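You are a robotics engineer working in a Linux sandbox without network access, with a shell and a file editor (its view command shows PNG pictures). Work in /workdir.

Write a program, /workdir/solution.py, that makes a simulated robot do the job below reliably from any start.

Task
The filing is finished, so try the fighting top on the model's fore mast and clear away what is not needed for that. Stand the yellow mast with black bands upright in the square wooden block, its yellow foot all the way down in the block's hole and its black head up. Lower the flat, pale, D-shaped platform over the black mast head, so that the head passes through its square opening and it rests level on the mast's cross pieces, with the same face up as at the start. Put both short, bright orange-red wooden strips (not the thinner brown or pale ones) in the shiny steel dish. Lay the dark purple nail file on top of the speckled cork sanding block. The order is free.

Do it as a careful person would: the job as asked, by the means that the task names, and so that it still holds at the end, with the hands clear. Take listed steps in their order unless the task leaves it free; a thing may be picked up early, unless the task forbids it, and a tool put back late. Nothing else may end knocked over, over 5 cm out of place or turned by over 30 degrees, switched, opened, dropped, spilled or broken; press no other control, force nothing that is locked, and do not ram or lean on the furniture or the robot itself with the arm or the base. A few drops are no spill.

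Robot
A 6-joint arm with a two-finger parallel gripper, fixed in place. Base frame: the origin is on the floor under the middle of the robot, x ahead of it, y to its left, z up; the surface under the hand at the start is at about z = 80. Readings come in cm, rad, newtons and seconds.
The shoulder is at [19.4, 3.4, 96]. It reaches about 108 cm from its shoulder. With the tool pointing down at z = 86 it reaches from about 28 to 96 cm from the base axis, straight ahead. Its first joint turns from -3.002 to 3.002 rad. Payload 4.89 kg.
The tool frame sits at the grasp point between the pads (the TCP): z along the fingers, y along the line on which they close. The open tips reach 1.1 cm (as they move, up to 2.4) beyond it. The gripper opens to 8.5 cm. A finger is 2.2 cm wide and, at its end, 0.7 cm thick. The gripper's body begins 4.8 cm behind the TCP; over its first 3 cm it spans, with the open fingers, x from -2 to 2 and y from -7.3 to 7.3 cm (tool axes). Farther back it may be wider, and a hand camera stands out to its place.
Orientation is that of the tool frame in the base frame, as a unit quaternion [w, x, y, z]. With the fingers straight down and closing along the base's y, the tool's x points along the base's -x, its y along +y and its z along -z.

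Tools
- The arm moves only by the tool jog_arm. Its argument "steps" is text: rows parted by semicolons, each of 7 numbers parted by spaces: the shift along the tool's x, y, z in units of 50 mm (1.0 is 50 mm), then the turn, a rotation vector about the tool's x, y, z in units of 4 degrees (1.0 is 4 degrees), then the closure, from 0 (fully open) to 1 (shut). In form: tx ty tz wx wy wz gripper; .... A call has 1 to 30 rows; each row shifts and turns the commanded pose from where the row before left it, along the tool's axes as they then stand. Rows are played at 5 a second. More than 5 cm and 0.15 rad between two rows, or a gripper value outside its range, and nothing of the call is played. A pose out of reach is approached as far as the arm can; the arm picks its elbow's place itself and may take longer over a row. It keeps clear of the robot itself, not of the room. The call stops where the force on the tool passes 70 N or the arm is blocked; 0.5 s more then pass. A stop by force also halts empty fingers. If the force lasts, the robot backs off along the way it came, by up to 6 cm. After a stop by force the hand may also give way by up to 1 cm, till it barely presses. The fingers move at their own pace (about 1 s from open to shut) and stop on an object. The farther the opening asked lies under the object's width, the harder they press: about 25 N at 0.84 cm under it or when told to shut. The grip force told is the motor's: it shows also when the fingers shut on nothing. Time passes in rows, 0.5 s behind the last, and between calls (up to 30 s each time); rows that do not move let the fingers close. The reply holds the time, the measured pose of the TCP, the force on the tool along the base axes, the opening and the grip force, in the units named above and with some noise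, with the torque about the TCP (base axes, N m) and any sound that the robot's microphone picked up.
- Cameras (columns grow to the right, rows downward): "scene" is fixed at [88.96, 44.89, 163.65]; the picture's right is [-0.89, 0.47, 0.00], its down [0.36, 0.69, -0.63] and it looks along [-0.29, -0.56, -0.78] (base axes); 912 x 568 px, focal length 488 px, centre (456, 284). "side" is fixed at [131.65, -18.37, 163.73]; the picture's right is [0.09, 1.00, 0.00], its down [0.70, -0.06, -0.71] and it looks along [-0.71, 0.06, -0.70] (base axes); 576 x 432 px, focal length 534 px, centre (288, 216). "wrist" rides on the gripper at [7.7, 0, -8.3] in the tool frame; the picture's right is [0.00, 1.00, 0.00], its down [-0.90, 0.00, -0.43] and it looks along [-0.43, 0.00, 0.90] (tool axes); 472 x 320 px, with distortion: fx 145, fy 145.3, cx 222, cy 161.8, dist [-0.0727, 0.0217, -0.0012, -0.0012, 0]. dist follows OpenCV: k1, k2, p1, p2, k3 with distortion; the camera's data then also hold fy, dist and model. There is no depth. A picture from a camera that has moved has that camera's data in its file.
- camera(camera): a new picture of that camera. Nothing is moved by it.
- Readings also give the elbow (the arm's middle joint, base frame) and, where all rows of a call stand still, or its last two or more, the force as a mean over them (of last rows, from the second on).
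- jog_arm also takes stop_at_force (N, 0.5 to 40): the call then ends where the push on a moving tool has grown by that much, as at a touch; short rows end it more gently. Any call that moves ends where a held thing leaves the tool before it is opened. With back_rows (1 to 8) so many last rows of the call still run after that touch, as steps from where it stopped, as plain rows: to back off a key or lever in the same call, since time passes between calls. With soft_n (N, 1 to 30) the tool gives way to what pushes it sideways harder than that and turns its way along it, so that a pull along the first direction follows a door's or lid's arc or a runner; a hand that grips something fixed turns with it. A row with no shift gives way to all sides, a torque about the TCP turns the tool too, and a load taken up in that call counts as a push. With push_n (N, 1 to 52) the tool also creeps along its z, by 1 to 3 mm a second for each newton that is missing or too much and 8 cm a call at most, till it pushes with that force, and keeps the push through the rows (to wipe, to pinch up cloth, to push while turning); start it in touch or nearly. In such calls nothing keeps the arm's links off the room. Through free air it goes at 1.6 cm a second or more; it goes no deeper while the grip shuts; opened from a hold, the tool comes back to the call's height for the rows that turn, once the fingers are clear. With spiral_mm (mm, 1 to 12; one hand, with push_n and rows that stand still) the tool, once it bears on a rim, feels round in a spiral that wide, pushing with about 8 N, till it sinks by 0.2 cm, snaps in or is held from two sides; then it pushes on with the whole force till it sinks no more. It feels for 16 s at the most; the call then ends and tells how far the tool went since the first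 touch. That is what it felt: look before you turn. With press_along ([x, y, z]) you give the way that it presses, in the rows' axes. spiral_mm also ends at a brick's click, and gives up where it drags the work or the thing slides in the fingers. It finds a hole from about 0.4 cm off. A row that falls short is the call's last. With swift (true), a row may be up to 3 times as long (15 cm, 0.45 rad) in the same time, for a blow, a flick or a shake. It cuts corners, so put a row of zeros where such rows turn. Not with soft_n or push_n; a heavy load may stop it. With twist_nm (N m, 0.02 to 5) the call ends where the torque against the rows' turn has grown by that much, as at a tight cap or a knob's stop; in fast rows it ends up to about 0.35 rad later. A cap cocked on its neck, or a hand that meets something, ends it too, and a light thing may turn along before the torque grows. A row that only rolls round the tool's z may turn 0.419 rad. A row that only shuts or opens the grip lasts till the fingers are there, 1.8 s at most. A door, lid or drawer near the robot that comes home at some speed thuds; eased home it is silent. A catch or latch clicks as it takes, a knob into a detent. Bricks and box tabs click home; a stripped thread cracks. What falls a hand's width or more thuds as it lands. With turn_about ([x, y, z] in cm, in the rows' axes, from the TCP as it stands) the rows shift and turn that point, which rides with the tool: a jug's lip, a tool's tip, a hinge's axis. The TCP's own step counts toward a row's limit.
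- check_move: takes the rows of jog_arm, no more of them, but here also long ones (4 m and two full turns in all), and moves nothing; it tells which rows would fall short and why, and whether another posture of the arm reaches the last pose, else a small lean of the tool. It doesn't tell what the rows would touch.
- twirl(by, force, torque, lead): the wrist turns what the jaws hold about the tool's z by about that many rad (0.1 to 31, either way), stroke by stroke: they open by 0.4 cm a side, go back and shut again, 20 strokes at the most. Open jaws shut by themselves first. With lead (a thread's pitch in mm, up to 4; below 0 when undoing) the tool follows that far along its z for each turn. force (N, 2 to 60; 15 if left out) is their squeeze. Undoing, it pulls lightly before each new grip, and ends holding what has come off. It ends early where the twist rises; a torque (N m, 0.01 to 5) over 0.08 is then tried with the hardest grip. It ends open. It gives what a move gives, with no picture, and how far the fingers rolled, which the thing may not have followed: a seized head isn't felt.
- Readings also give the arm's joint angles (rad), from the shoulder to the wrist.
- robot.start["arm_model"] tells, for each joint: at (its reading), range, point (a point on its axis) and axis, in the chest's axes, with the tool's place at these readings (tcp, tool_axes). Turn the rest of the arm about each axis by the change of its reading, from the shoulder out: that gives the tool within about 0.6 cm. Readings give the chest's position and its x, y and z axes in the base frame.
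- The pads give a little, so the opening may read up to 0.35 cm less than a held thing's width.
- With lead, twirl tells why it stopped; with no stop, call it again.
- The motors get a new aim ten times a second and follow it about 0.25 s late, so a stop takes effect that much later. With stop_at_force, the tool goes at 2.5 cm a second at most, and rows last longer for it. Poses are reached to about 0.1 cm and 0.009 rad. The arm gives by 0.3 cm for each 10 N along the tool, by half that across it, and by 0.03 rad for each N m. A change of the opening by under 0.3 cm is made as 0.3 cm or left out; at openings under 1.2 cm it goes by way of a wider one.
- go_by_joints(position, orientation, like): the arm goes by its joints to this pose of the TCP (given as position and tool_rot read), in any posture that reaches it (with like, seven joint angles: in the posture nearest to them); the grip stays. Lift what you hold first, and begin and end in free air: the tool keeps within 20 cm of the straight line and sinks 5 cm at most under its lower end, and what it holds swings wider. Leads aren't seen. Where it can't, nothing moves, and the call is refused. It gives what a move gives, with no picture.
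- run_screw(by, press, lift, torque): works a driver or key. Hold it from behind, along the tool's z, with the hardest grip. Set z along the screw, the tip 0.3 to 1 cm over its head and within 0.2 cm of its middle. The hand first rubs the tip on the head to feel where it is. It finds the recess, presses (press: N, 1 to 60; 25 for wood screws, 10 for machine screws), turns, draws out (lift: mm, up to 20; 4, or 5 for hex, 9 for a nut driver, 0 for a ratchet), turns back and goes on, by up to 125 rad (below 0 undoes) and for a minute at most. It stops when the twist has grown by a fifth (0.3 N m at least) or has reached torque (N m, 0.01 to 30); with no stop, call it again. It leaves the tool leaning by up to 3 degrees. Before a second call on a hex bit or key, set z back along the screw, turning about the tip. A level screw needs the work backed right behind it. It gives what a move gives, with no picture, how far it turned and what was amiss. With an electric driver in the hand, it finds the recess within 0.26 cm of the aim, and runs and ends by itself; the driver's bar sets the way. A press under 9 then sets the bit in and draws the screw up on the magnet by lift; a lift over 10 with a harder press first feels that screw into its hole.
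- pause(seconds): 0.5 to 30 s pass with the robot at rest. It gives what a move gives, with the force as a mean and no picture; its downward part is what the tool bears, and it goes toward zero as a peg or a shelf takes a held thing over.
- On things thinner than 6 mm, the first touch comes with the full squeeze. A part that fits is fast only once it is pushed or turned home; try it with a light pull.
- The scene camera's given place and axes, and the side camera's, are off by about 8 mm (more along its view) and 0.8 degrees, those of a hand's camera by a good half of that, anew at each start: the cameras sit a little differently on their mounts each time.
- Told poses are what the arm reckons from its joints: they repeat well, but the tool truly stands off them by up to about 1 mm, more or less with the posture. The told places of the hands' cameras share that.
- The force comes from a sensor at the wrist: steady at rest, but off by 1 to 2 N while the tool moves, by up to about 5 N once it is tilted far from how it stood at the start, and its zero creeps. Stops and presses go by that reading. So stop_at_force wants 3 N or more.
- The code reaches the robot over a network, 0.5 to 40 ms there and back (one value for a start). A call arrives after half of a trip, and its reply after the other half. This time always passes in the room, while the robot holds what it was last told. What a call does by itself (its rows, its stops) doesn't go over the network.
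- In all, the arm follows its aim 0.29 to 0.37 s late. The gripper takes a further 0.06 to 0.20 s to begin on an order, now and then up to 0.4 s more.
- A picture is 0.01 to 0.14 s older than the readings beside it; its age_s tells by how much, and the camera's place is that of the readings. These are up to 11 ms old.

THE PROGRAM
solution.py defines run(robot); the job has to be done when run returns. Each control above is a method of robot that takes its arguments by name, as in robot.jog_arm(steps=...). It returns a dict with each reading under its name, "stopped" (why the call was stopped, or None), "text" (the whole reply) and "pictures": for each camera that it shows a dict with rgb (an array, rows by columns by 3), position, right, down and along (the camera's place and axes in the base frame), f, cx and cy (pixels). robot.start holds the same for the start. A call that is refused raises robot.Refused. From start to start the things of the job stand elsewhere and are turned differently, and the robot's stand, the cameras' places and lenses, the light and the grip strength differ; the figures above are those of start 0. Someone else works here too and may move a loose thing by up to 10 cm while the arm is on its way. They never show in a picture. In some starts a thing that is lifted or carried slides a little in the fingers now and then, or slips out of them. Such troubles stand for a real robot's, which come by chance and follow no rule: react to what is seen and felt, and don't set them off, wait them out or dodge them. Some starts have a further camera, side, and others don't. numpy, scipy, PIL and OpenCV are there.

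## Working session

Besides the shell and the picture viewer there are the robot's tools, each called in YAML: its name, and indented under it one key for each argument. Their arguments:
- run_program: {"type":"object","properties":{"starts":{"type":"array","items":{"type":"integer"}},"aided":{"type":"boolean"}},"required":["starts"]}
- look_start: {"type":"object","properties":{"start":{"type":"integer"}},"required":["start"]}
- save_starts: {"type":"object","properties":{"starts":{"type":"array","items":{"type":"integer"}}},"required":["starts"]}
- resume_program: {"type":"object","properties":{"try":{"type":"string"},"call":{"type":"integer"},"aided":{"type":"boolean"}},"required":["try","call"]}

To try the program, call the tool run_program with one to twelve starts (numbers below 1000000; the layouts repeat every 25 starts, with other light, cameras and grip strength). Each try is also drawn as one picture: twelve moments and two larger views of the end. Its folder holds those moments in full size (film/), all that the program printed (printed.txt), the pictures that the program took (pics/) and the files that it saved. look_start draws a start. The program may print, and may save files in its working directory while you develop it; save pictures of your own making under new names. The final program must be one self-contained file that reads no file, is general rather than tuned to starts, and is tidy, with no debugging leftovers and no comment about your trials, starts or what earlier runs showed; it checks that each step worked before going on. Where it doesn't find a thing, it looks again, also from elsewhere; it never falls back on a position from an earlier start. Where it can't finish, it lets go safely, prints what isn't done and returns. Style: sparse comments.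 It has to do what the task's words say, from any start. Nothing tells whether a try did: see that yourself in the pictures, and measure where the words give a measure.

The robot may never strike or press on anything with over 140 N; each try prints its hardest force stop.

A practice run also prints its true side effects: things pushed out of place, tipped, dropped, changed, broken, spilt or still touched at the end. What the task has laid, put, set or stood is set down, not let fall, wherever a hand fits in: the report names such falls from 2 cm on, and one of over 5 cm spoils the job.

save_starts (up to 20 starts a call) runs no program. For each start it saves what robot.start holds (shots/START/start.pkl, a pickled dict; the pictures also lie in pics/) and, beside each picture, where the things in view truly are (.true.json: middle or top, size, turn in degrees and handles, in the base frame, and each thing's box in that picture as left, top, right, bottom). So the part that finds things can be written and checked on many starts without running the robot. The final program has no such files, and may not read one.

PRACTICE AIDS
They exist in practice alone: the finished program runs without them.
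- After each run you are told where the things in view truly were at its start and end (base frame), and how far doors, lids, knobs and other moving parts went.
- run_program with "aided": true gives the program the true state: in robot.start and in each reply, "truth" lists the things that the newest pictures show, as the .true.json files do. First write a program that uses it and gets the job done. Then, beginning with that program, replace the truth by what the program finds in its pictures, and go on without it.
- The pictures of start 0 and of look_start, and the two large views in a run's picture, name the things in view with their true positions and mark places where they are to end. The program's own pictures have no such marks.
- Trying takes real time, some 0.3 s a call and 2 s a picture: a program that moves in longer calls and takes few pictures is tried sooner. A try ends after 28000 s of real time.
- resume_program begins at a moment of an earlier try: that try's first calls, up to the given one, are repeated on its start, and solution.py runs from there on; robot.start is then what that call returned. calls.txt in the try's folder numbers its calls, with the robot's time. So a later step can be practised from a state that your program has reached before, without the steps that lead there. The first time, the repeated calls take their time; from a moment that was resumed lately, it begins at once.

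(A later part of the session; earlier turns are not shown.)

View /workdir/v/a.png

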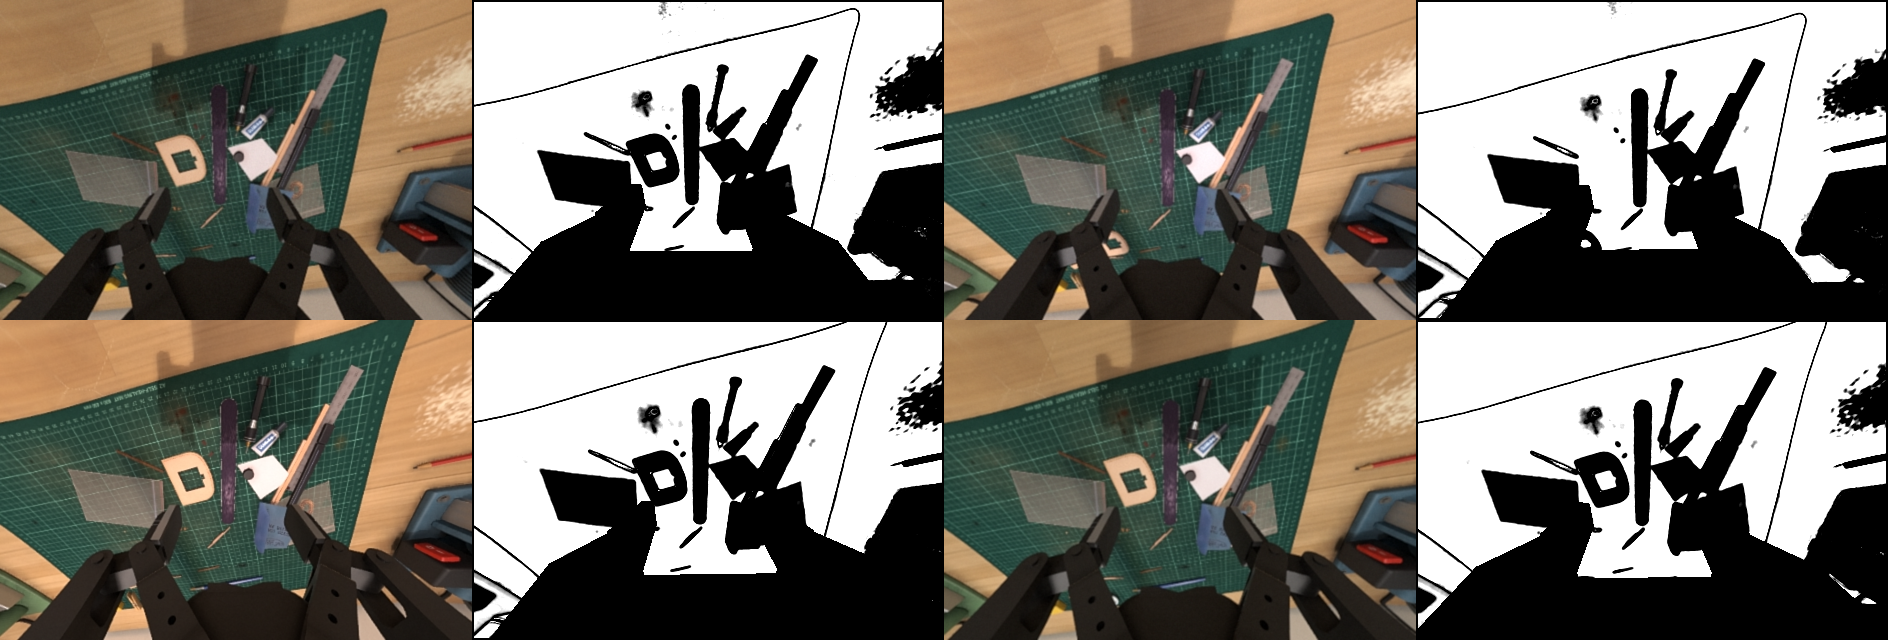

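```bash
cd /workdir && ls && cat src/a_head.py src/b_arm.py
```

```text
aided.py
crops.py
data.py
exlib.py
fix.pkl
fix0.npy
kin0.py
lib.py
mont.py
pics
runs
shots
showlog.py
solution.py
src
start0
summ.py
t1.py
t2.py
t3.py
t4.py
t5.py
t6.py
t7.py
t8.py
v
vis0.py
"""Clear the strips and the nail file away, stand the fore mast in its block and fit the fighting top.

Lengths are in cm and angles in rad, in the base frame unless a name says otherwise.
"""
import itertools
from collections import namedtuple

import cv2
import numpy as np
from scipy.ndimage import gaussian_filter, map_coordinates
from scipy.optimize import least_squares
from scipy.spatial.transform import Rotation

UP = np.array([0.0, 0.0, 1.0])

JAW = 8.5
TIP_REACH = ([0.0, 1.3, 2.6, 4.3, 6.0, 7.3, 8.5], [2.40, 2.41, 2.38, 2.21, 1.87, 1.52, 1.09])
PAD_HALF = 1.1
FINGER = 0.7
CRUISE = 7.5

BENCH = 80.0
WOOD = np.array([0.26, -0.33, 5.0])
MAT = (60.0, 45.0)
MAT_THICK = 0.3
STRIP = (5.4, 0.5)
FILE = (17.8, 1.9)
TOP = (5.7, 7.4)
CORK = (11.0, 6.2, 3.0)
DISH = (5.15, 2.9)
BLOCK = (7.6, 4.2)
HOLE = (1.18, 3.4)
MAST_LENGTH = 29.5
MAST_RADIUS = 0.54
MAST_BANDS = 6.2 + 2.4 * np.arange(7)
MAST_TREES = 24.2
MAST_GRIP = 7.4
MAST_TILT = np.radians(4.9)
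MAST_ANGLE = np.pi / 4


class Trouble(Exception):
    """A step did not work; it may be tried again."""


class Blocked(Trouble):
    """The arm has no clear way to a pose, and has not moved."""


class Dropped(Trouble):
    """What was carried is no longer in the fingers."""


def rot(v):
    return cv2.Rodrigues(np.asarray(v, float))[0]


def rotvec(R):
    return Rotation.from_matrix(R).as_rotvec()


def unit(v):
    return np.asarray(v, float) / np.linalg.norm(v)


def heading(yaw):
    return np.array([np.cos(yaw), np.sin(yaw), 0.0])


def bearing(v):
    return np.arctan2(v[1], v[0])


def wrap(angle, period=2 * np.pi):
    return (angle + period / 2) % period - period / 2


def at_height(p, z):
    return np.array([p[0], p[1], z], float)


def apart(a, b):
    return np.hypot(a[0] - b[0], a[1] - b[1])


def facing(yaw, pitch=0.0):
    """Fingers down with the camera toward yaw, then swung toward the camera's side by pitch."""
    return np.c_[heading(yaw), heading(yaw - np.pi / 2), -UP] @ rot([0, pitch, 0])


def tip_reach(width):
    return float(np.interp(width, *TIP_REACH))


class Model:
    """Kinematics and a capsule outline of the arm."""

    def __init__(self, start):
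        model = start["arm_model"]
        origin = np.array(start["chest position"], float)
        self.used = [i for i, axis in enumerate(model["axis"]) if np.linalg.norm(axis) > 0.5]
        self.zero, self.limits, points, self.axes = (
            np.array(model[key], float)[self.used] for key in ("at", "range", "point", "axis"))
        self.points = points + origin
        self.tcp = np.array(model["tcp"], float) + origin
        self.tool = Rotation.from_matrix(np.array(model["tool_axes"], float).T).as_matrix()
        self.base = self.points[0]

    def forward(self, q):
        R, t, points, axes = np.eye(3), np.zeros(3), [], []
        for point, axis, angle in zip(self.points, self.axes, q - self.zero):
            points.append(R @ point + t)
            axes.append(R @ axis)
            turn = rot(axis * angle)
            t, R = t + R @ (point - turn @ point), R @ turn
        return R @ self.tcp + t, R @ self.tool, np.array(points), np.array(axes)

    def inverse(self, p, R, q):
        """Joint angles for a pose, followed on from q; None where they'd pass a limit."""
        for _ in range(25):
            here, turn, points, axes = self.forward(q)
            error = np.r_[p - here, 30 * cv2.Rodrigues(R @ turn.T)[0].ravel()]
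            if error @ error < 4e-4:
                margin = np.array([0.05, 0.05, 0.15, 0.05, 0.05, 0.08])
                inside = np.all(q > self.limits[:, 0] + margin) and np.all(q < self.limits[:, 1] - 0.06)
                return q if inside and abs(np.sin(q[4])) > 0.25 else None
            J = np.r_[np.cross(axes, here - points).T, 30 * axes.T]
            step = np.linalg.solve(J.T @ J + 0.3 * np.eye(6), J.T @ error)
            q = q + step * min(1.0, 0.4 / np.abs(step).max())
        return None

    def capsules(self, q, width):
        """(end, end, radius) for the arm's links, and for the hand."""
        p, R, P, A = self.forward(q)
        elbow = P[2] + A[1] * ((P[1] - P[2]) @ A[1])
        links = [(P[0] - 18 * UP, P[0], 8.0), (P[0], P[1], 7.0), (P[1], elbow, 5.5), (elbow, P[2], 6.0),
                 (P[2], P[3], 4.0), (P[3] - 1.5 * A[3], P[4], 4.2), (P[4] + 1.5 * A[4], P[4] - 10 * A[4], 4.2)]
        y = width / 2 + 0.6
        hand = [((0, 0, -25.5), (0, 0, -9), 4.2), ((0, 0, -12), (7.7, 0, -9.5), 2.8),
                ((0, -5.2, -5), (0, 5.2, -5), 2.2), ((0, y, -3), (0, y, 1.2), 1.3), ((0, -y, -3), (0, -y, 1.2), 1.3)]
        return links, [(p + R @ a, p + R @ b, r) for a, b, r in hand]


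def gap(points, capsules):
    """The least distance between points and capsules."""
    a, b, r = (np.array(part)[:, None] for part in zip(*capsules))
    along = np.clip(((points - a) * (b - a)).sum(-1) / ((b - a) ** 2).sum(-1), 0, 1)
    return (np.linalg.norm(points - a - along[..., None] * (b - a), axis=-1) - r).min()


class Arm:
    """Moves the tool. (p, R) is the commanded pose, (true_p, true_R) the measured one."""

    def __init__(self, robot):
        self.robot = robot
        self.model = Model(robot.start)
        self.bench = BENCH
        self.closure = 0.0
        self.load = None
        self.gripped = 0.0
        self.obstacle = None
        self.read(robot.start)
        self.p, self.R = self.true_p, self.true_R

    def read(self, reply):
        self.true_p = np.array(reply["position"], float)
        self.true_R = Rotation.from_quat(np.roll(reply["tool_rot"], -1)).as_matrix()
        self.q = np.array(reply["joint angles"], float)[self.model.used]
        self.width = reply["grip_width"]
        self.force = np.array(reply["contact_force"], float)

    def split(self, p, R):
        """A tool orientation as a lean and a yaw; the yaw is counted so that the wrist stays in range."""
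        axis = np.cross(-UP, R[:, 2])
        lean = axis * np.arccos(np.clip(-R[2, 2], -1, 1)) / max(np.linalg.norm(axis), 1e-9)
        out = p - 24 * R[:, 2] - self.model.base
        middle = bearing(out) - np.arcsin(min(1, 13.3 / np.hypot(*out[:2]))) + np.pi
        return lean, middle + wrap(bearing(rot(-lean) @ R[:, 0]) - middle)

    def line(self, start, end, step=4.0, ease=False):
        """Poses from start (left out) to end."""
        (lean0, yaw0), (lean1, yaw1) = self.split(*start), self.split(*end)
        turn = np.hypot(np.linalg.norm(lean1 - lean0), yaw1 - yaw0)
        count = max(1, int(np.ceil(max(np.linalg.norm(end[0] - start[0]) / step, turn / 0.12))))
        shares = np.ones(count)
        if ease and count > 1:
            shares = np.r_[0.35, 0.7, np.ones(count - 2), 0.7, 0.35]
        return [(start[0] + t * (end[0] - start[0]), rot(lean0 + t * (lean1 - lean0)) @ facing(yaw0 + t * (yaw1 - yaw0)))
                for t in np.cumsum(shares) / shares.sum()]

    def posture(self, p, R):
        out = p - self.model.base
        q1 = bearing(out) - np.arcsin(min(1, 13.3 / np.hypot(*out[:2])))
        return self.model.inverse(p, R, np.array([q1, 0.4, 1.6, 2.0, np.pi / 2, q1 + np.pi - self.split(p, R)[1]]))

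    def room(self, p, R, q=None, obstacle=None):
        """How far arm, hand and load keep from each other and from the standing mast; -inf out of reach."""
        q = self.posture(p, R) if q is None else q
        if q is None:
            return -np.inf
        obstacle = self.obstacle if obstacle is None else obstacle
        links, hand = self.model.capsules(q, JAW)
        room = gap(np.array([hand[1][1], p]), links[:5]) - 3
        if self.load is not None:
            load = p + self.load @ R.T
            room = min(room, gap(load, links))
            hand += [(point, point + 0.01, 0.5) for point in load]
        return room if obstacle is None else min(room, gap(obstacle, links + hand) - 0.5)

    def hang(self, R):
        """How far the hand and its load reach below the TCP."""
        points = [(PAD_HALF, 0, 2.4), (-PAD_HALF, 0, 2.4), (10.5, 0, -7.5)]
        points = np.array(points if self.load is None else points + list(self.load))
        return -(points @ R[2]).min()

    def within_reach(self, p, R):
        inward = unit(at_height(self.model.base - p, 0))
        spots = (p + inward * shift for shift in (0, 1, 2, 3.5, 5, 7, 10, 14, 18, -2, -4))
        return next((spot for spot in spots if self.posture(spot, R) is not None), p)

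    def routes(self, p, R):
        """Ways to a pose as lists of corners: up, across and down, the low ones first."""
        start = (self.p, self.R)
        low = self.bench + CRUISE + max(self.hang(turn) for _, turn in [start] + self.line(start, (p, R), 50))
        heights = [low, low + 8]
        if self.obstacle is not None:
            heights.append(low - self.bench - CRUISE + self.obstacle[:, 2].max() + 4)
        for swing, height in itertools.product((0, 0.35, -0.35), heights):
            if swing and self.obstacle is None:
                return
            corners = []
            for spot, turn in (start, (p, R)):
                raised = at_height(spot, max(spot[2], height))
                if spot[2] < low - 3:
                    corners.append((at_height(spot, spot[2] + 2.5), turn))
                corners.append((self.within_reach(raised, turn), turn))
                if spot is p and spot[2] < low - 3:
                    corners[-2:] = corners[:-3:-1]
                if spot is not p and swing:
                    aside = self.model.base + rot(swing * UP) @ (at_height(raised, height) - self.model.base)
                    corners.append((self.within_reach(aside, turn), turn))
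            yield corners + [(p, R)]

    def travel(self, p, R):
        """Go to a pose by the first way on which everything keeps clear."""
        best, most = None, -np.inf
        wanted = min(3.0, self.room(self.p, self.R, self.q) - 0.2, self.room(p, R) - 0.2)
        for corners in self.routes(p, R):
            poses, q, room = [], self.q, np.inf
            for corner in corners:
                last = poses[-1] if poses else (self.p, self.R)
                if np.linalg.norm(corner[0] - last[0]) > 0.01 or np.abs(corner[1] - last[1]).max() > 1e-3:
                    poses += self.line(last, corner, ease=True)
            for pose in poses:
                q = self.model.inverse(*pose, q)
                room = -np.inf if q is None else min(room, self.room(*pose, q))
                if room <= most:
                    break
            if room > most:
                best, most = poses, room
            if most >= wanted:
                break
        if best is None or most < min(1.0, wanted):
            raise Blocked("no clear way for the arm")
        self.play(best + [(p, R)])

    def play(self, poses, guard=None):
        """Run through the poses, one a row. Returns True where the guard ended it at a touch."""
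        for first in range(0, len(poses), 30):
            part, rows, (p, R) = poses[first:first + 30], [], (self.p, self.R)
            for next_p, next_R in part:
                row = np.r_[R.T @ (next_p - p) / 5, np.degrees(rotvec(R.T @ next_R)) / 4, self.closure]
                rows.append(" ".join(f"{value:.6f}" for value in row))
                p, R = next_p, next_R
            options = {"stop_at_force": guard} if guard else {}
            reply = self.robot.jog_arm(steps="; ".join(rows), **options)
            self.read(reply)
            why = reply["stopped"]
            lost = "left the tool" in (why or "") or self.width < 0.55 * self.gripped
            if why and guard and "as was asked" in why and not lost:
                way = unit(p - self.p)
                self.p, self.R = self.p + way * ((self.true_p - self.p) @ way), R
                return True
            astray = np.linalg.norm(self.true_p - p) > 0.4 or np.linalg.norm(rotvec(R.T @ self.true_R)) > 0.02
            settled = first + 30 >= len(poses) and np.linalg.norm(self.force) < 4
            self.p, self.R = (self.true_p, self.true_R) if why or (astray and settled) else (p, R)
            if lost:
                self.load, self.gripped = None, 0.0
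                raise Dropped("it slipped out of the fingers")
            if why:
                raise Trouble(f"the arm was stopped: {why}")
        return False

    def move(self, p, R=None, step=3.0, guard=None):
        """A straight move."""
        end = (np.asarray(p, float), self.R if R is None else R)
        return self.play(self.line((self.p, self.R), end, step, ease=not guard) + [end], guard)

    def lower(self, z, guard=3.0, slow=0.8):
        """Go straight down to z, gently over the last part. Returns True at a touch."""
        if self.p[2] > z + slow + 0.2 and self.move(at_height(self.p, z + slow), step=0.4, guard=guard + 1):
            return True
        return self.move(at_height(self.p, z), step=0.1, guard=guard)

    def open_to(self, width):
        self.closure = float(np.clip(1 - width / JAW, 0, 1))
        self.load, self.gripped = None, 0.0
        self.play([(self.p, self.R)])

    def shut(self):
        self.closure = 1.0
        self.play([(self.p, self.R)] * 2)
```

```bash
cd /workdir && cat src/c_see.py
```

```text
def ramp(x, zero, one):
    return np.clip((x - zero) / (one - zero), 0, 1)


def band(x, low, high, soft):
    return ramp(x, low - soft, low) * ramp(x, high + soft, high)


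def blur(image, sigma):
    return cv2.GaussianBlur(image, (0, 0), sigma)


def speckle(light):
    """Fine contrast that has no direction, unlike wood grain and edges."""
    light = blur(light, 0.6)
    gx, gy = (cv2.Sobel(light - blur(light, 2.0), cv2.CV_32F, dx, 1 - dx) / 8 for dx in (1, 0))
    xx, yy, xy = (blur(product, 2.0) for product in (gx * gx, gy * gy, gx * gy))
    return np.sqrt(np.maximum((xx + yy) / 2 - np.hypot((xx - yy) / 2, xy), 0))


# How well each pixel fits a material, 0 to 1. Colours are log ratios, counted from the bench's wood.
CUES = {
    "wood": lambda v: band(v.red, -0.05, 0.09, 0.05) * band(v.blue, -0.08, 0.05, 0.04) * ramp(v.light, -1.2, -0.9),
    "green": lambda v: ramp(v.red, -0.28, -0.42) * ramp(v.blue, 0.34, 0.27),
    "bare": lambda v: np.maximum(v.cue("wood"), v.cue("green")),
    "red": lambda v: ramp(v.red, 0.08, 0.27) * band(v.blue, -0.08, 0.16, 0.08),
    "purple": lambda v: ramp(np.minimum(v.red + 0.25, v.blue - 0.33), 0.04, 0.14),
    "yellow": lambda v: ramp(v.blue, -0.05, -0.14) * band(v.red, -0.08, 0.09, 0.06),
    "pale": lambda v: band(v.blue, 0.085, 0.18, 0.05) * band(v.red, -0.11, 0.02, 0.08) * ramp(v.light, -0.9, -0.6),
    "steel": lambda v: band(v.blue, 0.14, 0.31, 0.07) * band(v.red, -0.25, -0.07, 0.07),
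    "dark": lambda v: ramp(v.light, -0.5, -1.2),
    "black": lambda v: ramp(v.light, -0.25, -0.55) * ramp(v.blue, 0.08, 0.2) * ramp(v.red, -0.44, -0.34),
    "cork": lambda v: (ramp(speckle(v.light), 0.003, 0.009) * band(blur(v.blue, 1.5), -0.13, -0.045, 0.04)
                       * band(blur(v.red, 1.5), -0.02, 0.08, 0.04)),
}


class View:
    """A picture and its camera. fix corrects the camera's told place and axes, in its own frame."""

    def __init__(self, picture, fix=np.zeros(6), wood=WOOD, hand=None):
        self.rgb = np.asarray(picture["rgb"], np.float32)
        self.told_p = np.array(picture["position"], float)
        self.told_R = Rotation.from_matrix(np.c_[picture["right"], picture["down"], picture["along"]]).as_matrix()
        self.focal = np.array([picture["f"], picture.get("fy", picture["f"])])
        self.middle = np.array([picture["cx"], picture["cy"]]) - 0.5
        self.dist = np.array(picture.get("dist", np.zeros(5)), float)
        self.hand = hand
        self.develop(fix, wood)

    def place(self, fix):
        self.p, self.R = self.told_p + self.told_R @ fix[:3], self.told_R @ rot(fix[3:])

    def develop(self, fix, wood):
        self.place(fix)
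        self.wood = wood
        red, green, blue = cv2.split(np.log(self.rgb + 8))
        self.red, self.blue = blur(red - green, 0.6) - float(wood[0]), blur(blue - green, 0.6) - float(wood[1])
        self.light = green - float(wood[2])
        self.cues = {}
        self.clear = np.pad(np.ones(np.subtract(green.shape, 4), np.float32), 2)
        if self.hand is not None:
            self.mask_hand(*self.hand)

    def mask_hand(self, p, R, width):
        tip, y = tip_reach(width), width / 2
        joint = min(y + 3.0, 6.9)
        parts = ([(1.15, y, tip), (1.15, y + 0.8, tip), (1.3, y, tip - 4.0), (1.3, y + 1.7, tip - 3.4)],
                 [(1.5, y, tip - 4.0), (1.6, joint - 1.4, tip - 3.7), (1.6, joint + 0.4, tip - 5.6),
                  (2.0, 0.6, -8.5), (2.0, 5.5, -8.5)],
                 [(1.4, -3.2, -4.8), (1.4, 3.2, -4.8), (2.0, -3.2, -8.0), (2.0, 3.2, -8.0)])
        for part, side in itertools.product(parts, (1, -1)):
            self.hide(p + np.concatenate([np.multiply(part, (front, side, 1)) for front in (1, -1)]) @ R.T)

    def hide(self, corners):
        hull = cv2.convexHull(np.round(self.pixel(corners)).astype(np.int32))
        cv2.fillConvexPoly(self.clear, hull, 0)
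        cv2.polylines(self.clear, [hull], True, 0, 2)

    def cue(self, name):
        if name not in self.cues:
            how, _, rest = name.partition(" ")
            image = CUES[name](self) if not rest else 1 - self.cue(rest) if how == "not" else blur(self.cue(rest), 1.3)
            self.cues[name] = image.astype(np.float32)
        return self.cues[name]

    def distort(self, x, y):
        k1, k2, p1, p2, k3 = self.dist
        r = x * x + y * y
        gain = 1 + r * (k1 + r * (k2 + r * k3))
        return x * gain + 2 * p1 * x * y + p2 * (r + 2 * x * x), y * gain + p1 * (r + 2 * y * y) + 2 * p2 * x * y

    def pixel(self, points):
        q = (points - self.p) @ self.R
        flat = np.clip(q[..., :2] / np.maximum(q[..., 2:], 1e-3), -3, 3)
        return np.stack(self.distort(flat[..., 0], flat[..., 1]), -1) * self.focal + self.middle

    def on_plane(self, pixels, z):
        wanted = (pixels - self.middle) / self.focal
        flat = wanted.copy()
        for _ in range(12):
            flat += 0.9 * (wanted - np.stack(self.distort(flat[..., 0], flat[..., 1]), -1))
        rays = np.concatenate([flat, np.ones_like(flat[..., :1])], -1) @ self.R.T
        return self.p + rays * (z - self.p[2]) / rays[..., 2:]

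    def sample(self, image, points):
        """The image's values at points in the room, and whether the camera sees those points."""
        where = np.moveaxis(self.pixel(points), -1, 0)[::-1]
        return map_coordinates(image, where, order=1), map_coordinates(self.clear, where, order=0)


def grid(centre, half, pitch, yaw=0.0):
    """Points on a level plane, as rows (y) by columns (x)."""
    x, y = (pitch * np.arange(-round(h / pitch), round(h / pitch) + 1) for h in np.broadcast_to(half, 2))
    return centre + x[None, :, None] * heading(yaw) + y[:, None, None] * heading(yaw + np.pi / 2)


def chart(views, cue, points, unseen=0.0):
    """A cue at the points, taken mostly from the nearest camera that sees each."""
    total, weights = 1e-9 * unseen, 1e-9
    for view in views:
        value, seen = view.sample(view.cue(cue), points)
        weight = seen * (30 / np.linalg.norm(points - view.p, axis=-1)) ** 6
        total, weights = total + weight * value, weights + weight
    return (total / weights).astype(np.float32)


def patch(x0, x1, y0, y1, nx, ny, z=0.0):
    return np.array([(x, y, z) for x in np.linspace(x0, x1, nx) for y in np.linspace(y0, y1, ny)])


def arc(radius, count=32, start=0.0, span=2 * np.pi):
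    return np.array([radius * heading(start + span * k / count) for k in range(count)])


def bar(cue, length, width, margin, spacing=0.5):
    """A rectangle of one material with something else on each of its sides."""
    x, y, count = length / 2, width / 2, int(length / spacing)
    inside = patch(margin - x, x - margin, margin - y, y - margin, count, 2 + int(width / spacing / 2))
    sides = [patch(-x + margin, x - margin, s * (y + 2 * margin), s * (y + 2 * margin), count, 1) for s in (1, -1)]
    ends = [patch(s * (x + 2 * margin), s * (x + 2 * margin + 0.4), -y / 2, y / 2, 2, 4) for s in (1, -1)]
    return [(cue, inside)] + [("not " + cue, points) for points in sides + ends]


def top_outline(grow):
    """The platform's edge: straight toward +x, rounded toward -x."""
    x, y = TOP[0] / 2 + grow, TOP[1] / 2 + grow
    angles = np.linspace(-1.45, 1.45, 22)
    bow = np.c_[-0.3 - (x - 0.3) * np.cos(angles) ** 0.6, y * np.sign(angles) * np.abs(np.sin(angles)) ** 0.8, 0 * angles]
    return np.concatenate([bow, patch(0, x - 0.3, -y, y, 5, 2), patch(x, x, -y, y, 1, 14)])


def top_opening(grow):
    x, y = 1.42 + grow, 1.55 + grow
    return np.concatenate([patch(-x, x, -y, y, 6, 2), patch(-x, x, 0.8, 1.2, 2, 2), patch(-x, x, -1.2, -0.8, 2, 2)]) + (0.07, 0, 0)


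def along_mast(stations, across, tilt=MAST_TILT):
    """Points on a lying mast, counted from its foot, in a frame at its grip with x toward the foot."""
    return np.array([((MAST_GRIP - s) * np.cos(tilt), y, (s - MAST_GRIP) * np.sin(tilt))
                     for s in stations for y in across])


class Shape:
    """Materials expected at points of a thing's own frame, whose origin is rise above what it lies on."""

    def __init__(self, rise, period, pitch, parts, enough):
        self.rise, self.period, self.pitch, self.parts, self.enough = rise, period, pitch, parts, enough
        self.radius = max(np.linalg.norm(points, axis=1).max() for _, points in parts)
        self.span = np.abs(np.concatenate([points for _, points in parts]))[:, :2].max(0)

    def rate(self, view, poses, z, how=""):
        """For each pose (x, y, yaw), how well each part matches."""
        cos, sin = np.cos(poses[:, 2:]), np.sin(poses[:, 2:])
        marks = []
        for cue, points in self.parts:
            x, y, up = points.T
            room = np.stack(np.broadcast_arrays(poses[:, :1] + cos * x - sin * y, poses[:, 1:2] + sin * x + cos * y, z + up), -1)
            value, seen = view.sample(view.cue(how + cue), room)
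            marks.append(((value * seen).sum(1) + 0.02 * len(points)) / (seen.sum(1) + 0.04 * len(points)))
        return np.array(marks)

    def refine(self, view, pose, z):
        """The best pose near a rough one, as a Thing."""
        pose = np.array(pose, float)
        moves = np.array(list(itertools.product((0, -1, 1), repeat=3))) * (1, 1, bool(self.period) / self.radius)
        for step in np.repeat((0.3, 0.15, 0.07, 0.03), 4):
            poses = pose + step * moves
            pose = poses[self.blend(self.rate(view, poses, z, "soft ")).argmax()]
        return Thing(np.array([pose[0], pose[1], z]), pose[2], self.rate(view, pose[None], z).min())

    def blend(self, marks):
        return np.exp(np.average(np.log(marks + 0.05), 0, [len(points) ** 0.5 for _, points in self.parts]))

    def search(self, views, centre, reach, z, count):
        """The best few poses within reach of a centre, as Things."""
        rim = int(self.radius / self.pitch) + 2
        points = grid(at_height(centre, z), reach + rim * self.pitch, self.pitch)
        charts = {cue: chart(views, cue, points, 0.4) for cue in {cue for cue, _ in self.parts}}
        cue, own = self.parts[0]
        spread = max(self.pitch, np.linalg.norm(own, axis=1).min()) / self.pitch
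        near = cv2.dilate(np.uint8(charts[cue] > 0.45), np.ones((2 * int(spread) + 1,) * 2))
        rows, columns = np.nonzero(near * (np.linalg.norm(points - at_height(centre, z), axis=-1) < reach))
        flat = rows * points.shape[1] + columns
        best, yaws = np.zeros(len(flat)), np.zeros(len(flat))
        for yaw in np.arange(0, self.period or 1e-3, 2 * self.pitch / self.radius):
            marks, live = [], np.arange(len(flat))
            for cue, own in self.parts:
                shifts = np.round(own @ rot(yaw * UP).T / self.pitch).astype(int) @ (1, points.shape[1], 0)
                marks.append(charts[cue].ravel()[flat[live, None] + shifts].mean(1))
                keep = marks[-1] > 0.2
                marks, live = [mark[keep] for mark in marks], live[keep]
            if len(live):
                score = np.sqrt(self.blend(np.array(marks)) * np.min(marks, 0))
                better = score > best[live]
                best[live[better]], yaws[live[better]] = score[better], yaw
        spots, found = points[rows, columns], []
        while len(found) < count and best.any():
            k = best.argmax()
            found.append(Thing(spots[k], yaws[k], best[k]))
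            offset = (spots - spots[k]) @ rot(yaws[k] * UP)
            best[np.all(np.abs(offset[:, :2]) < self.span, 1)] = 0
        return found

    def find(self, view, centre, reach, z, count=3):
        """The sure matches in one picture, the best first."""
        fits = [self.refine(view, (*rough.p[:2], rough.yaw + turn), z)
                for rough in self.search([view], centre, reach, z, count) for turn in np.arange(0, self.period or 1, np.pi)]
        sure = []
        for fit in sorted(fits, key=lambda fit: -fit.score):
            if fit.score > self.enough and all(apart(fit.p, other.p) > 0.45 for other in sure):
                sure.append(fit)
        return sure


Thing = namedtuple("Thing", "p yaw score")

SHAPES = {
    "mat": Shape(0, np.pi, 1.0, bar("green", *MAT, 1.5, 3.0), 0.4),
    "strip": Shape(0.2, np.pi, 0.2, bar("red", *STRIP, 0.13), 0.55),
    "file": Shape(0.2, np.pi, 0.35, bar("purple", *FILE, 0.15), 0.5),
    "cork": Shape(CORK[2], np.pi, 0.5, bar("cork", *CORK[:2], 0.25), 0.6),
    "top": Shape(0.2, 2 * np.pi, 0.3, [
        ("pale", top_outline(-0.2)), ("pale", top_opening(0.2)),
        ("not pale", top_opening(-0.2)), ("not pale", top_outline(0.2))], 0.55),
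    "dish": Shape(DISH[1], 0, 0.4, [("steel", np.concatenate([arc(DISH[0] - 0.5), arc(3.0, 16), arc(1.0, 6)]))]
                  + [("not steel", arc(DISH[0] + 0.5, 6, k * np.pi / 3, np.pi / 3)) for k in range(6)]
                  + [("bare", arc(DISH[0] + 2.2))], 0.55),
    "block": Shape(BLOCK[1], 0, 0.2, [("dark", arc(0.35, 8))] + [
        ("wood", np.concatenate([arc(r, 5, k * np.pi / 2, np.pi / 2) for r in (1.3, 2.2, 3.2)])) for k in range(4)], 0.7),
    "mast": Shape(MAST_RADIUS + MAST_GRIP * np.sin(MAST_TILT), 2 * np.pi, 0.35, [
        ("yellow", along_mast(np.r_[0.4, 1.4, 2.6, MAST_BANDS[0] + 1.2 + 2.4 * np.arange(-1, 7)], (-0.3, 0.3))),
        ("not yellow", along_mast(np.arange(1, 22, 1.5), (-0.85, 0.85))),
        ("not yellow", along_mast((-0.5, -0.8), (-0.3, 0.3))),
        ("black", along_mast(np.arange(26, 29, 0.5), (-0.15, 0.15)))], 0.5),
    "head": Shape(BLOCK[1] - HOLE[1] + MAST_LENGTH - 0.5, 0, 0.15, [
        ("black", arc(0.3, 8)), ("not black", arc(0.85, 16)), ("not black", arc(1.4, 16))], 0.6),
}


def patch_shifts(first, second, half, slack, least):
    """Where square patches of one chart lie in another: (row, column) and shift (x, y), in cells."""
    (a, a_seen), (b, b_seen) = first, second
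    rim = half + slack
    for row, column in itertools.product(range(rim, len(a) - rim, half), repeat=2):
        small, large = (np.s_[row - r:row + r + 1, column - r:column + r + 1] for r in (half, rim))
        if not (a_seen[small].all() and b_seen[small].all()):
            continue
        match = cv2.matchTemplate(b[large], a[small], cv2.TM_CCOEFF_NORMED)
        _, peak, _, (x, y) = cv2.minMaxLoc(match)
        if peak < least or not (0 < x < 2 * slack and 0 < y < 2 * slack):
            continue
        m = match[y - 1:y + 2, x - 1:x + 2]
        skew = (m[0, 2] + m[2, 0] - m[0, 0] - m[2, 2]) / 4
        curve = np.array([[2 * peak - m[1, 0] - m[1, 2], skew], [skew, 2 * peak - m[0, 1] - m[2, 1]]])
        flat, sharp = np.linalg.eigvalsh(curve)
        if flat > 0.2 * sharp:
            slope = np.array([m[1, 2] - m[1, 0], m[2, 1] - m[0, 1]]) / 2
            yield (row, column), np.subtract((x, y), slack) + np.linalg.solve(curve, slope)


def calibrate(views, centre):
    """The hand camera's error of place and aim, from making its pictures of the mat agree; and the misfit left."""
    fix, misfit = np.zeros(6), np.inf
    for lines, half, slack, pitch in ((0, 4, 2.0, 0.2), (0, 3, 0.8, 0.1), (1, 2, 0.35, 0.07), (1, 2, 0.25, 0.07)):
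        points, charts = grid(centre, 24, pitch), []
        for view in views:
            view.develop(fix, view.wood)
            view.clear = cv2.erode(view.clear, np.ones((7, 7) if fix.any() else (21, 21)))
            image, seen = view.sample(view.light - blur(view.light, 3) if lines else view.red, points)
            seen = (seen > 0) & (np.linalg.norm(points - view.p, axis=-1) < (30 if lines else 45))
            if lines:
                seen &= view.sample(blur(view.red, 1), points)[0] < -0.33
            charts.append((image, seen))
        pairs = []
        for i, j in itertools.combinations(range(len(views)), 2):
            found = list(patch_shifts(charts[i], charts[j], int(half / pitch), int(slack / pitch), 0.5 if lines else 0.8))
            if found:
                here = np.array([points[cell] for cell, _ in found])
                there = here + pitch * np.array([(*shift, 0) for _, shift in found])
                pairs.append((views[i], views[i].pixel(here), views[j], views[j].pixel(there)))
        if sum(len(pair[1]) for pair in pairs) < 12:
            return fix, np.inf

        def errors(trial):
            for view in views:
                view.place(trial)
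            gaps = [(a.on_plane(at_a, centre[2]) - b.on_plane(at_b, centre[2]))[:, :2].ravel() for a, at_a, b, at_b in pairs]
            return np.concatenate(gaps + [0.05 * trial[:3], 3 * trial[3:]])

        fit = least_squares(errors, fix, loss="soft_l1", f_scale=0.04 if lines else 0.1, x_scale=[1] * 3 + [0.02] * 3)
        fix, misfit = fit.x, np.median(np.abs(fit.fun))
    return fix, misfit


def edge(view, points, normal, low, high, rising=True):
    """How far along the normal from a row of points the picture steps from dark to bright, and by how much."""
    offsets = np.arange(low - 0.25, high + 0.25, 0.01)
    where = np.moveaxis(view.pixel(points + offsets[:, None, None] * normal), -1, 0)[::-1]
    profile = map_coordinates(view.rgb[..., 1], where, order=3).mean(1)
    slope = gaussian_filter(profile, 4, order=1) * (1 if rising else -1)
    peak = 25 + slope[25:-25].argmax()
    near = np.s_[peak - 25:peak + 26]
    weight = np.maximum(slope[near] - 0.35 * slope[peak], 1e-9)
    return np.average(offsets[near], weights=weight), slope[near].sum() / profile[near].max()


def row(middle, way, half, count=9):
    return middle + np.linspace(-half, half, count)[:, None] * way


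def square_block(view, block):
    """The block with its yaw, from its clearest top edge, and with the middle of its hole, from the hole's edges."""
    yaws = np.radians(np.arange(0, 360, 1.5))
    sides = np.array([row(block.p + BLOCK[0] / 2 * heading(yaw), heading(yaw + np.pi / 2), 3.2, 17) for yaw in yaws])
    out = np.array([heading(yaw) for yaw in yaws])[:, None]
    step = view.sample(view.light, sides - 0.25 * out)[0] - view.sample(view.light, sides + 0.25 * out)[0]
    contrast = (np.abs(step.mean(1)) - step.std(1) / 2).clip(0).reshape(4, -1)
    best = contrast.sum(0).argmax()
    side = contrast[:, best].argmax() * contrast.shape[1] + best
    yaw, rising = yaws[side], step[side].mean() < 0
    for _ in range(2):
        out, along = heading(yaw), heading(yaw + np.pi / 2)
        right, left = (edge(view, row(block.p + BLOCK[0] / 2 * out + s * along, along, 1.2), out, -0.4, 0.4, rising)[0]
                       for s in (-2.0, 2.0))
        yaw += np.arctan2(right - left, 4.0)
    p = block.p
    for way in [heading(yaw + k * np.pi / 2) for k in (0, 1, 0, 1)]:
        ahead, behind = (edge(view, row(p, np.cross(UP, way), 0.3), s * way, 0.25, 0.95)[0] for s in (1, -1))
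        p = p + way * (ahead - behind) / 2
    return Thing(p, yaw, block.score)


def band_shift(view, foot, axis, bands=MAST_BANDS):
    """How far the mast's black bands stand toward the head from where they are expected, and how clear they are."""
    shifts = np.arange(-1.15, 1.15, 0.02)
    side = unit(np.cross(axis, view.p - foot))
    front = foot + MAST_RADIUS * np.cross(side, axis)
    stations = shifts[:, None, None, None] + np.reshape(bands, (-1, 1, 1)) + np.array([-0.4, 0, 0.4])[:, None]
    light = view.sample(view.light, front + stations[..., None] * axis + np.array([-0.15, 0.15])[:, None] * side)[0].mean(-1)
    depth = (np.minimum(light[..., 0], light[..., 2]) - light[..., 1]).clip(-0.1, 0.6).mean(1)
    depth = gaussian_filter(depth, 3)
    return shifts[depth.argmax()], depth.max()


def foot_on_block(view, guess, yaw, limit):
    """The middle of the mast's foot as it stands on the block, less than limit ahead of the guess."""
    ahead, left = heading(yaw), heading(yaw + np.pi / 2)
    foot = guess
    for reach in (0.45, 0.25):
        face = row(foot + MAST_RADIUS * ahead + 1.2 * UP, UP, 0.5)
        (plus, _), (minus, _) = (edge(view, face, s * left, MAST_RADIUS - reach, MAST_RADIUS + reach) for s in (1, -1))
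        foot = foot + left * (plus - minus) / 2
    front, contrast = edge(view, row(foot + MAST_RADIUS * ahead, left, 0.3), ahead, -2.0, limit)
    if contrast < 0.15 or not 0.9 < plus + minus < 1.45:
        raise Trouble("the mast's foot can't be made out")
    return foot + front * ahead
```

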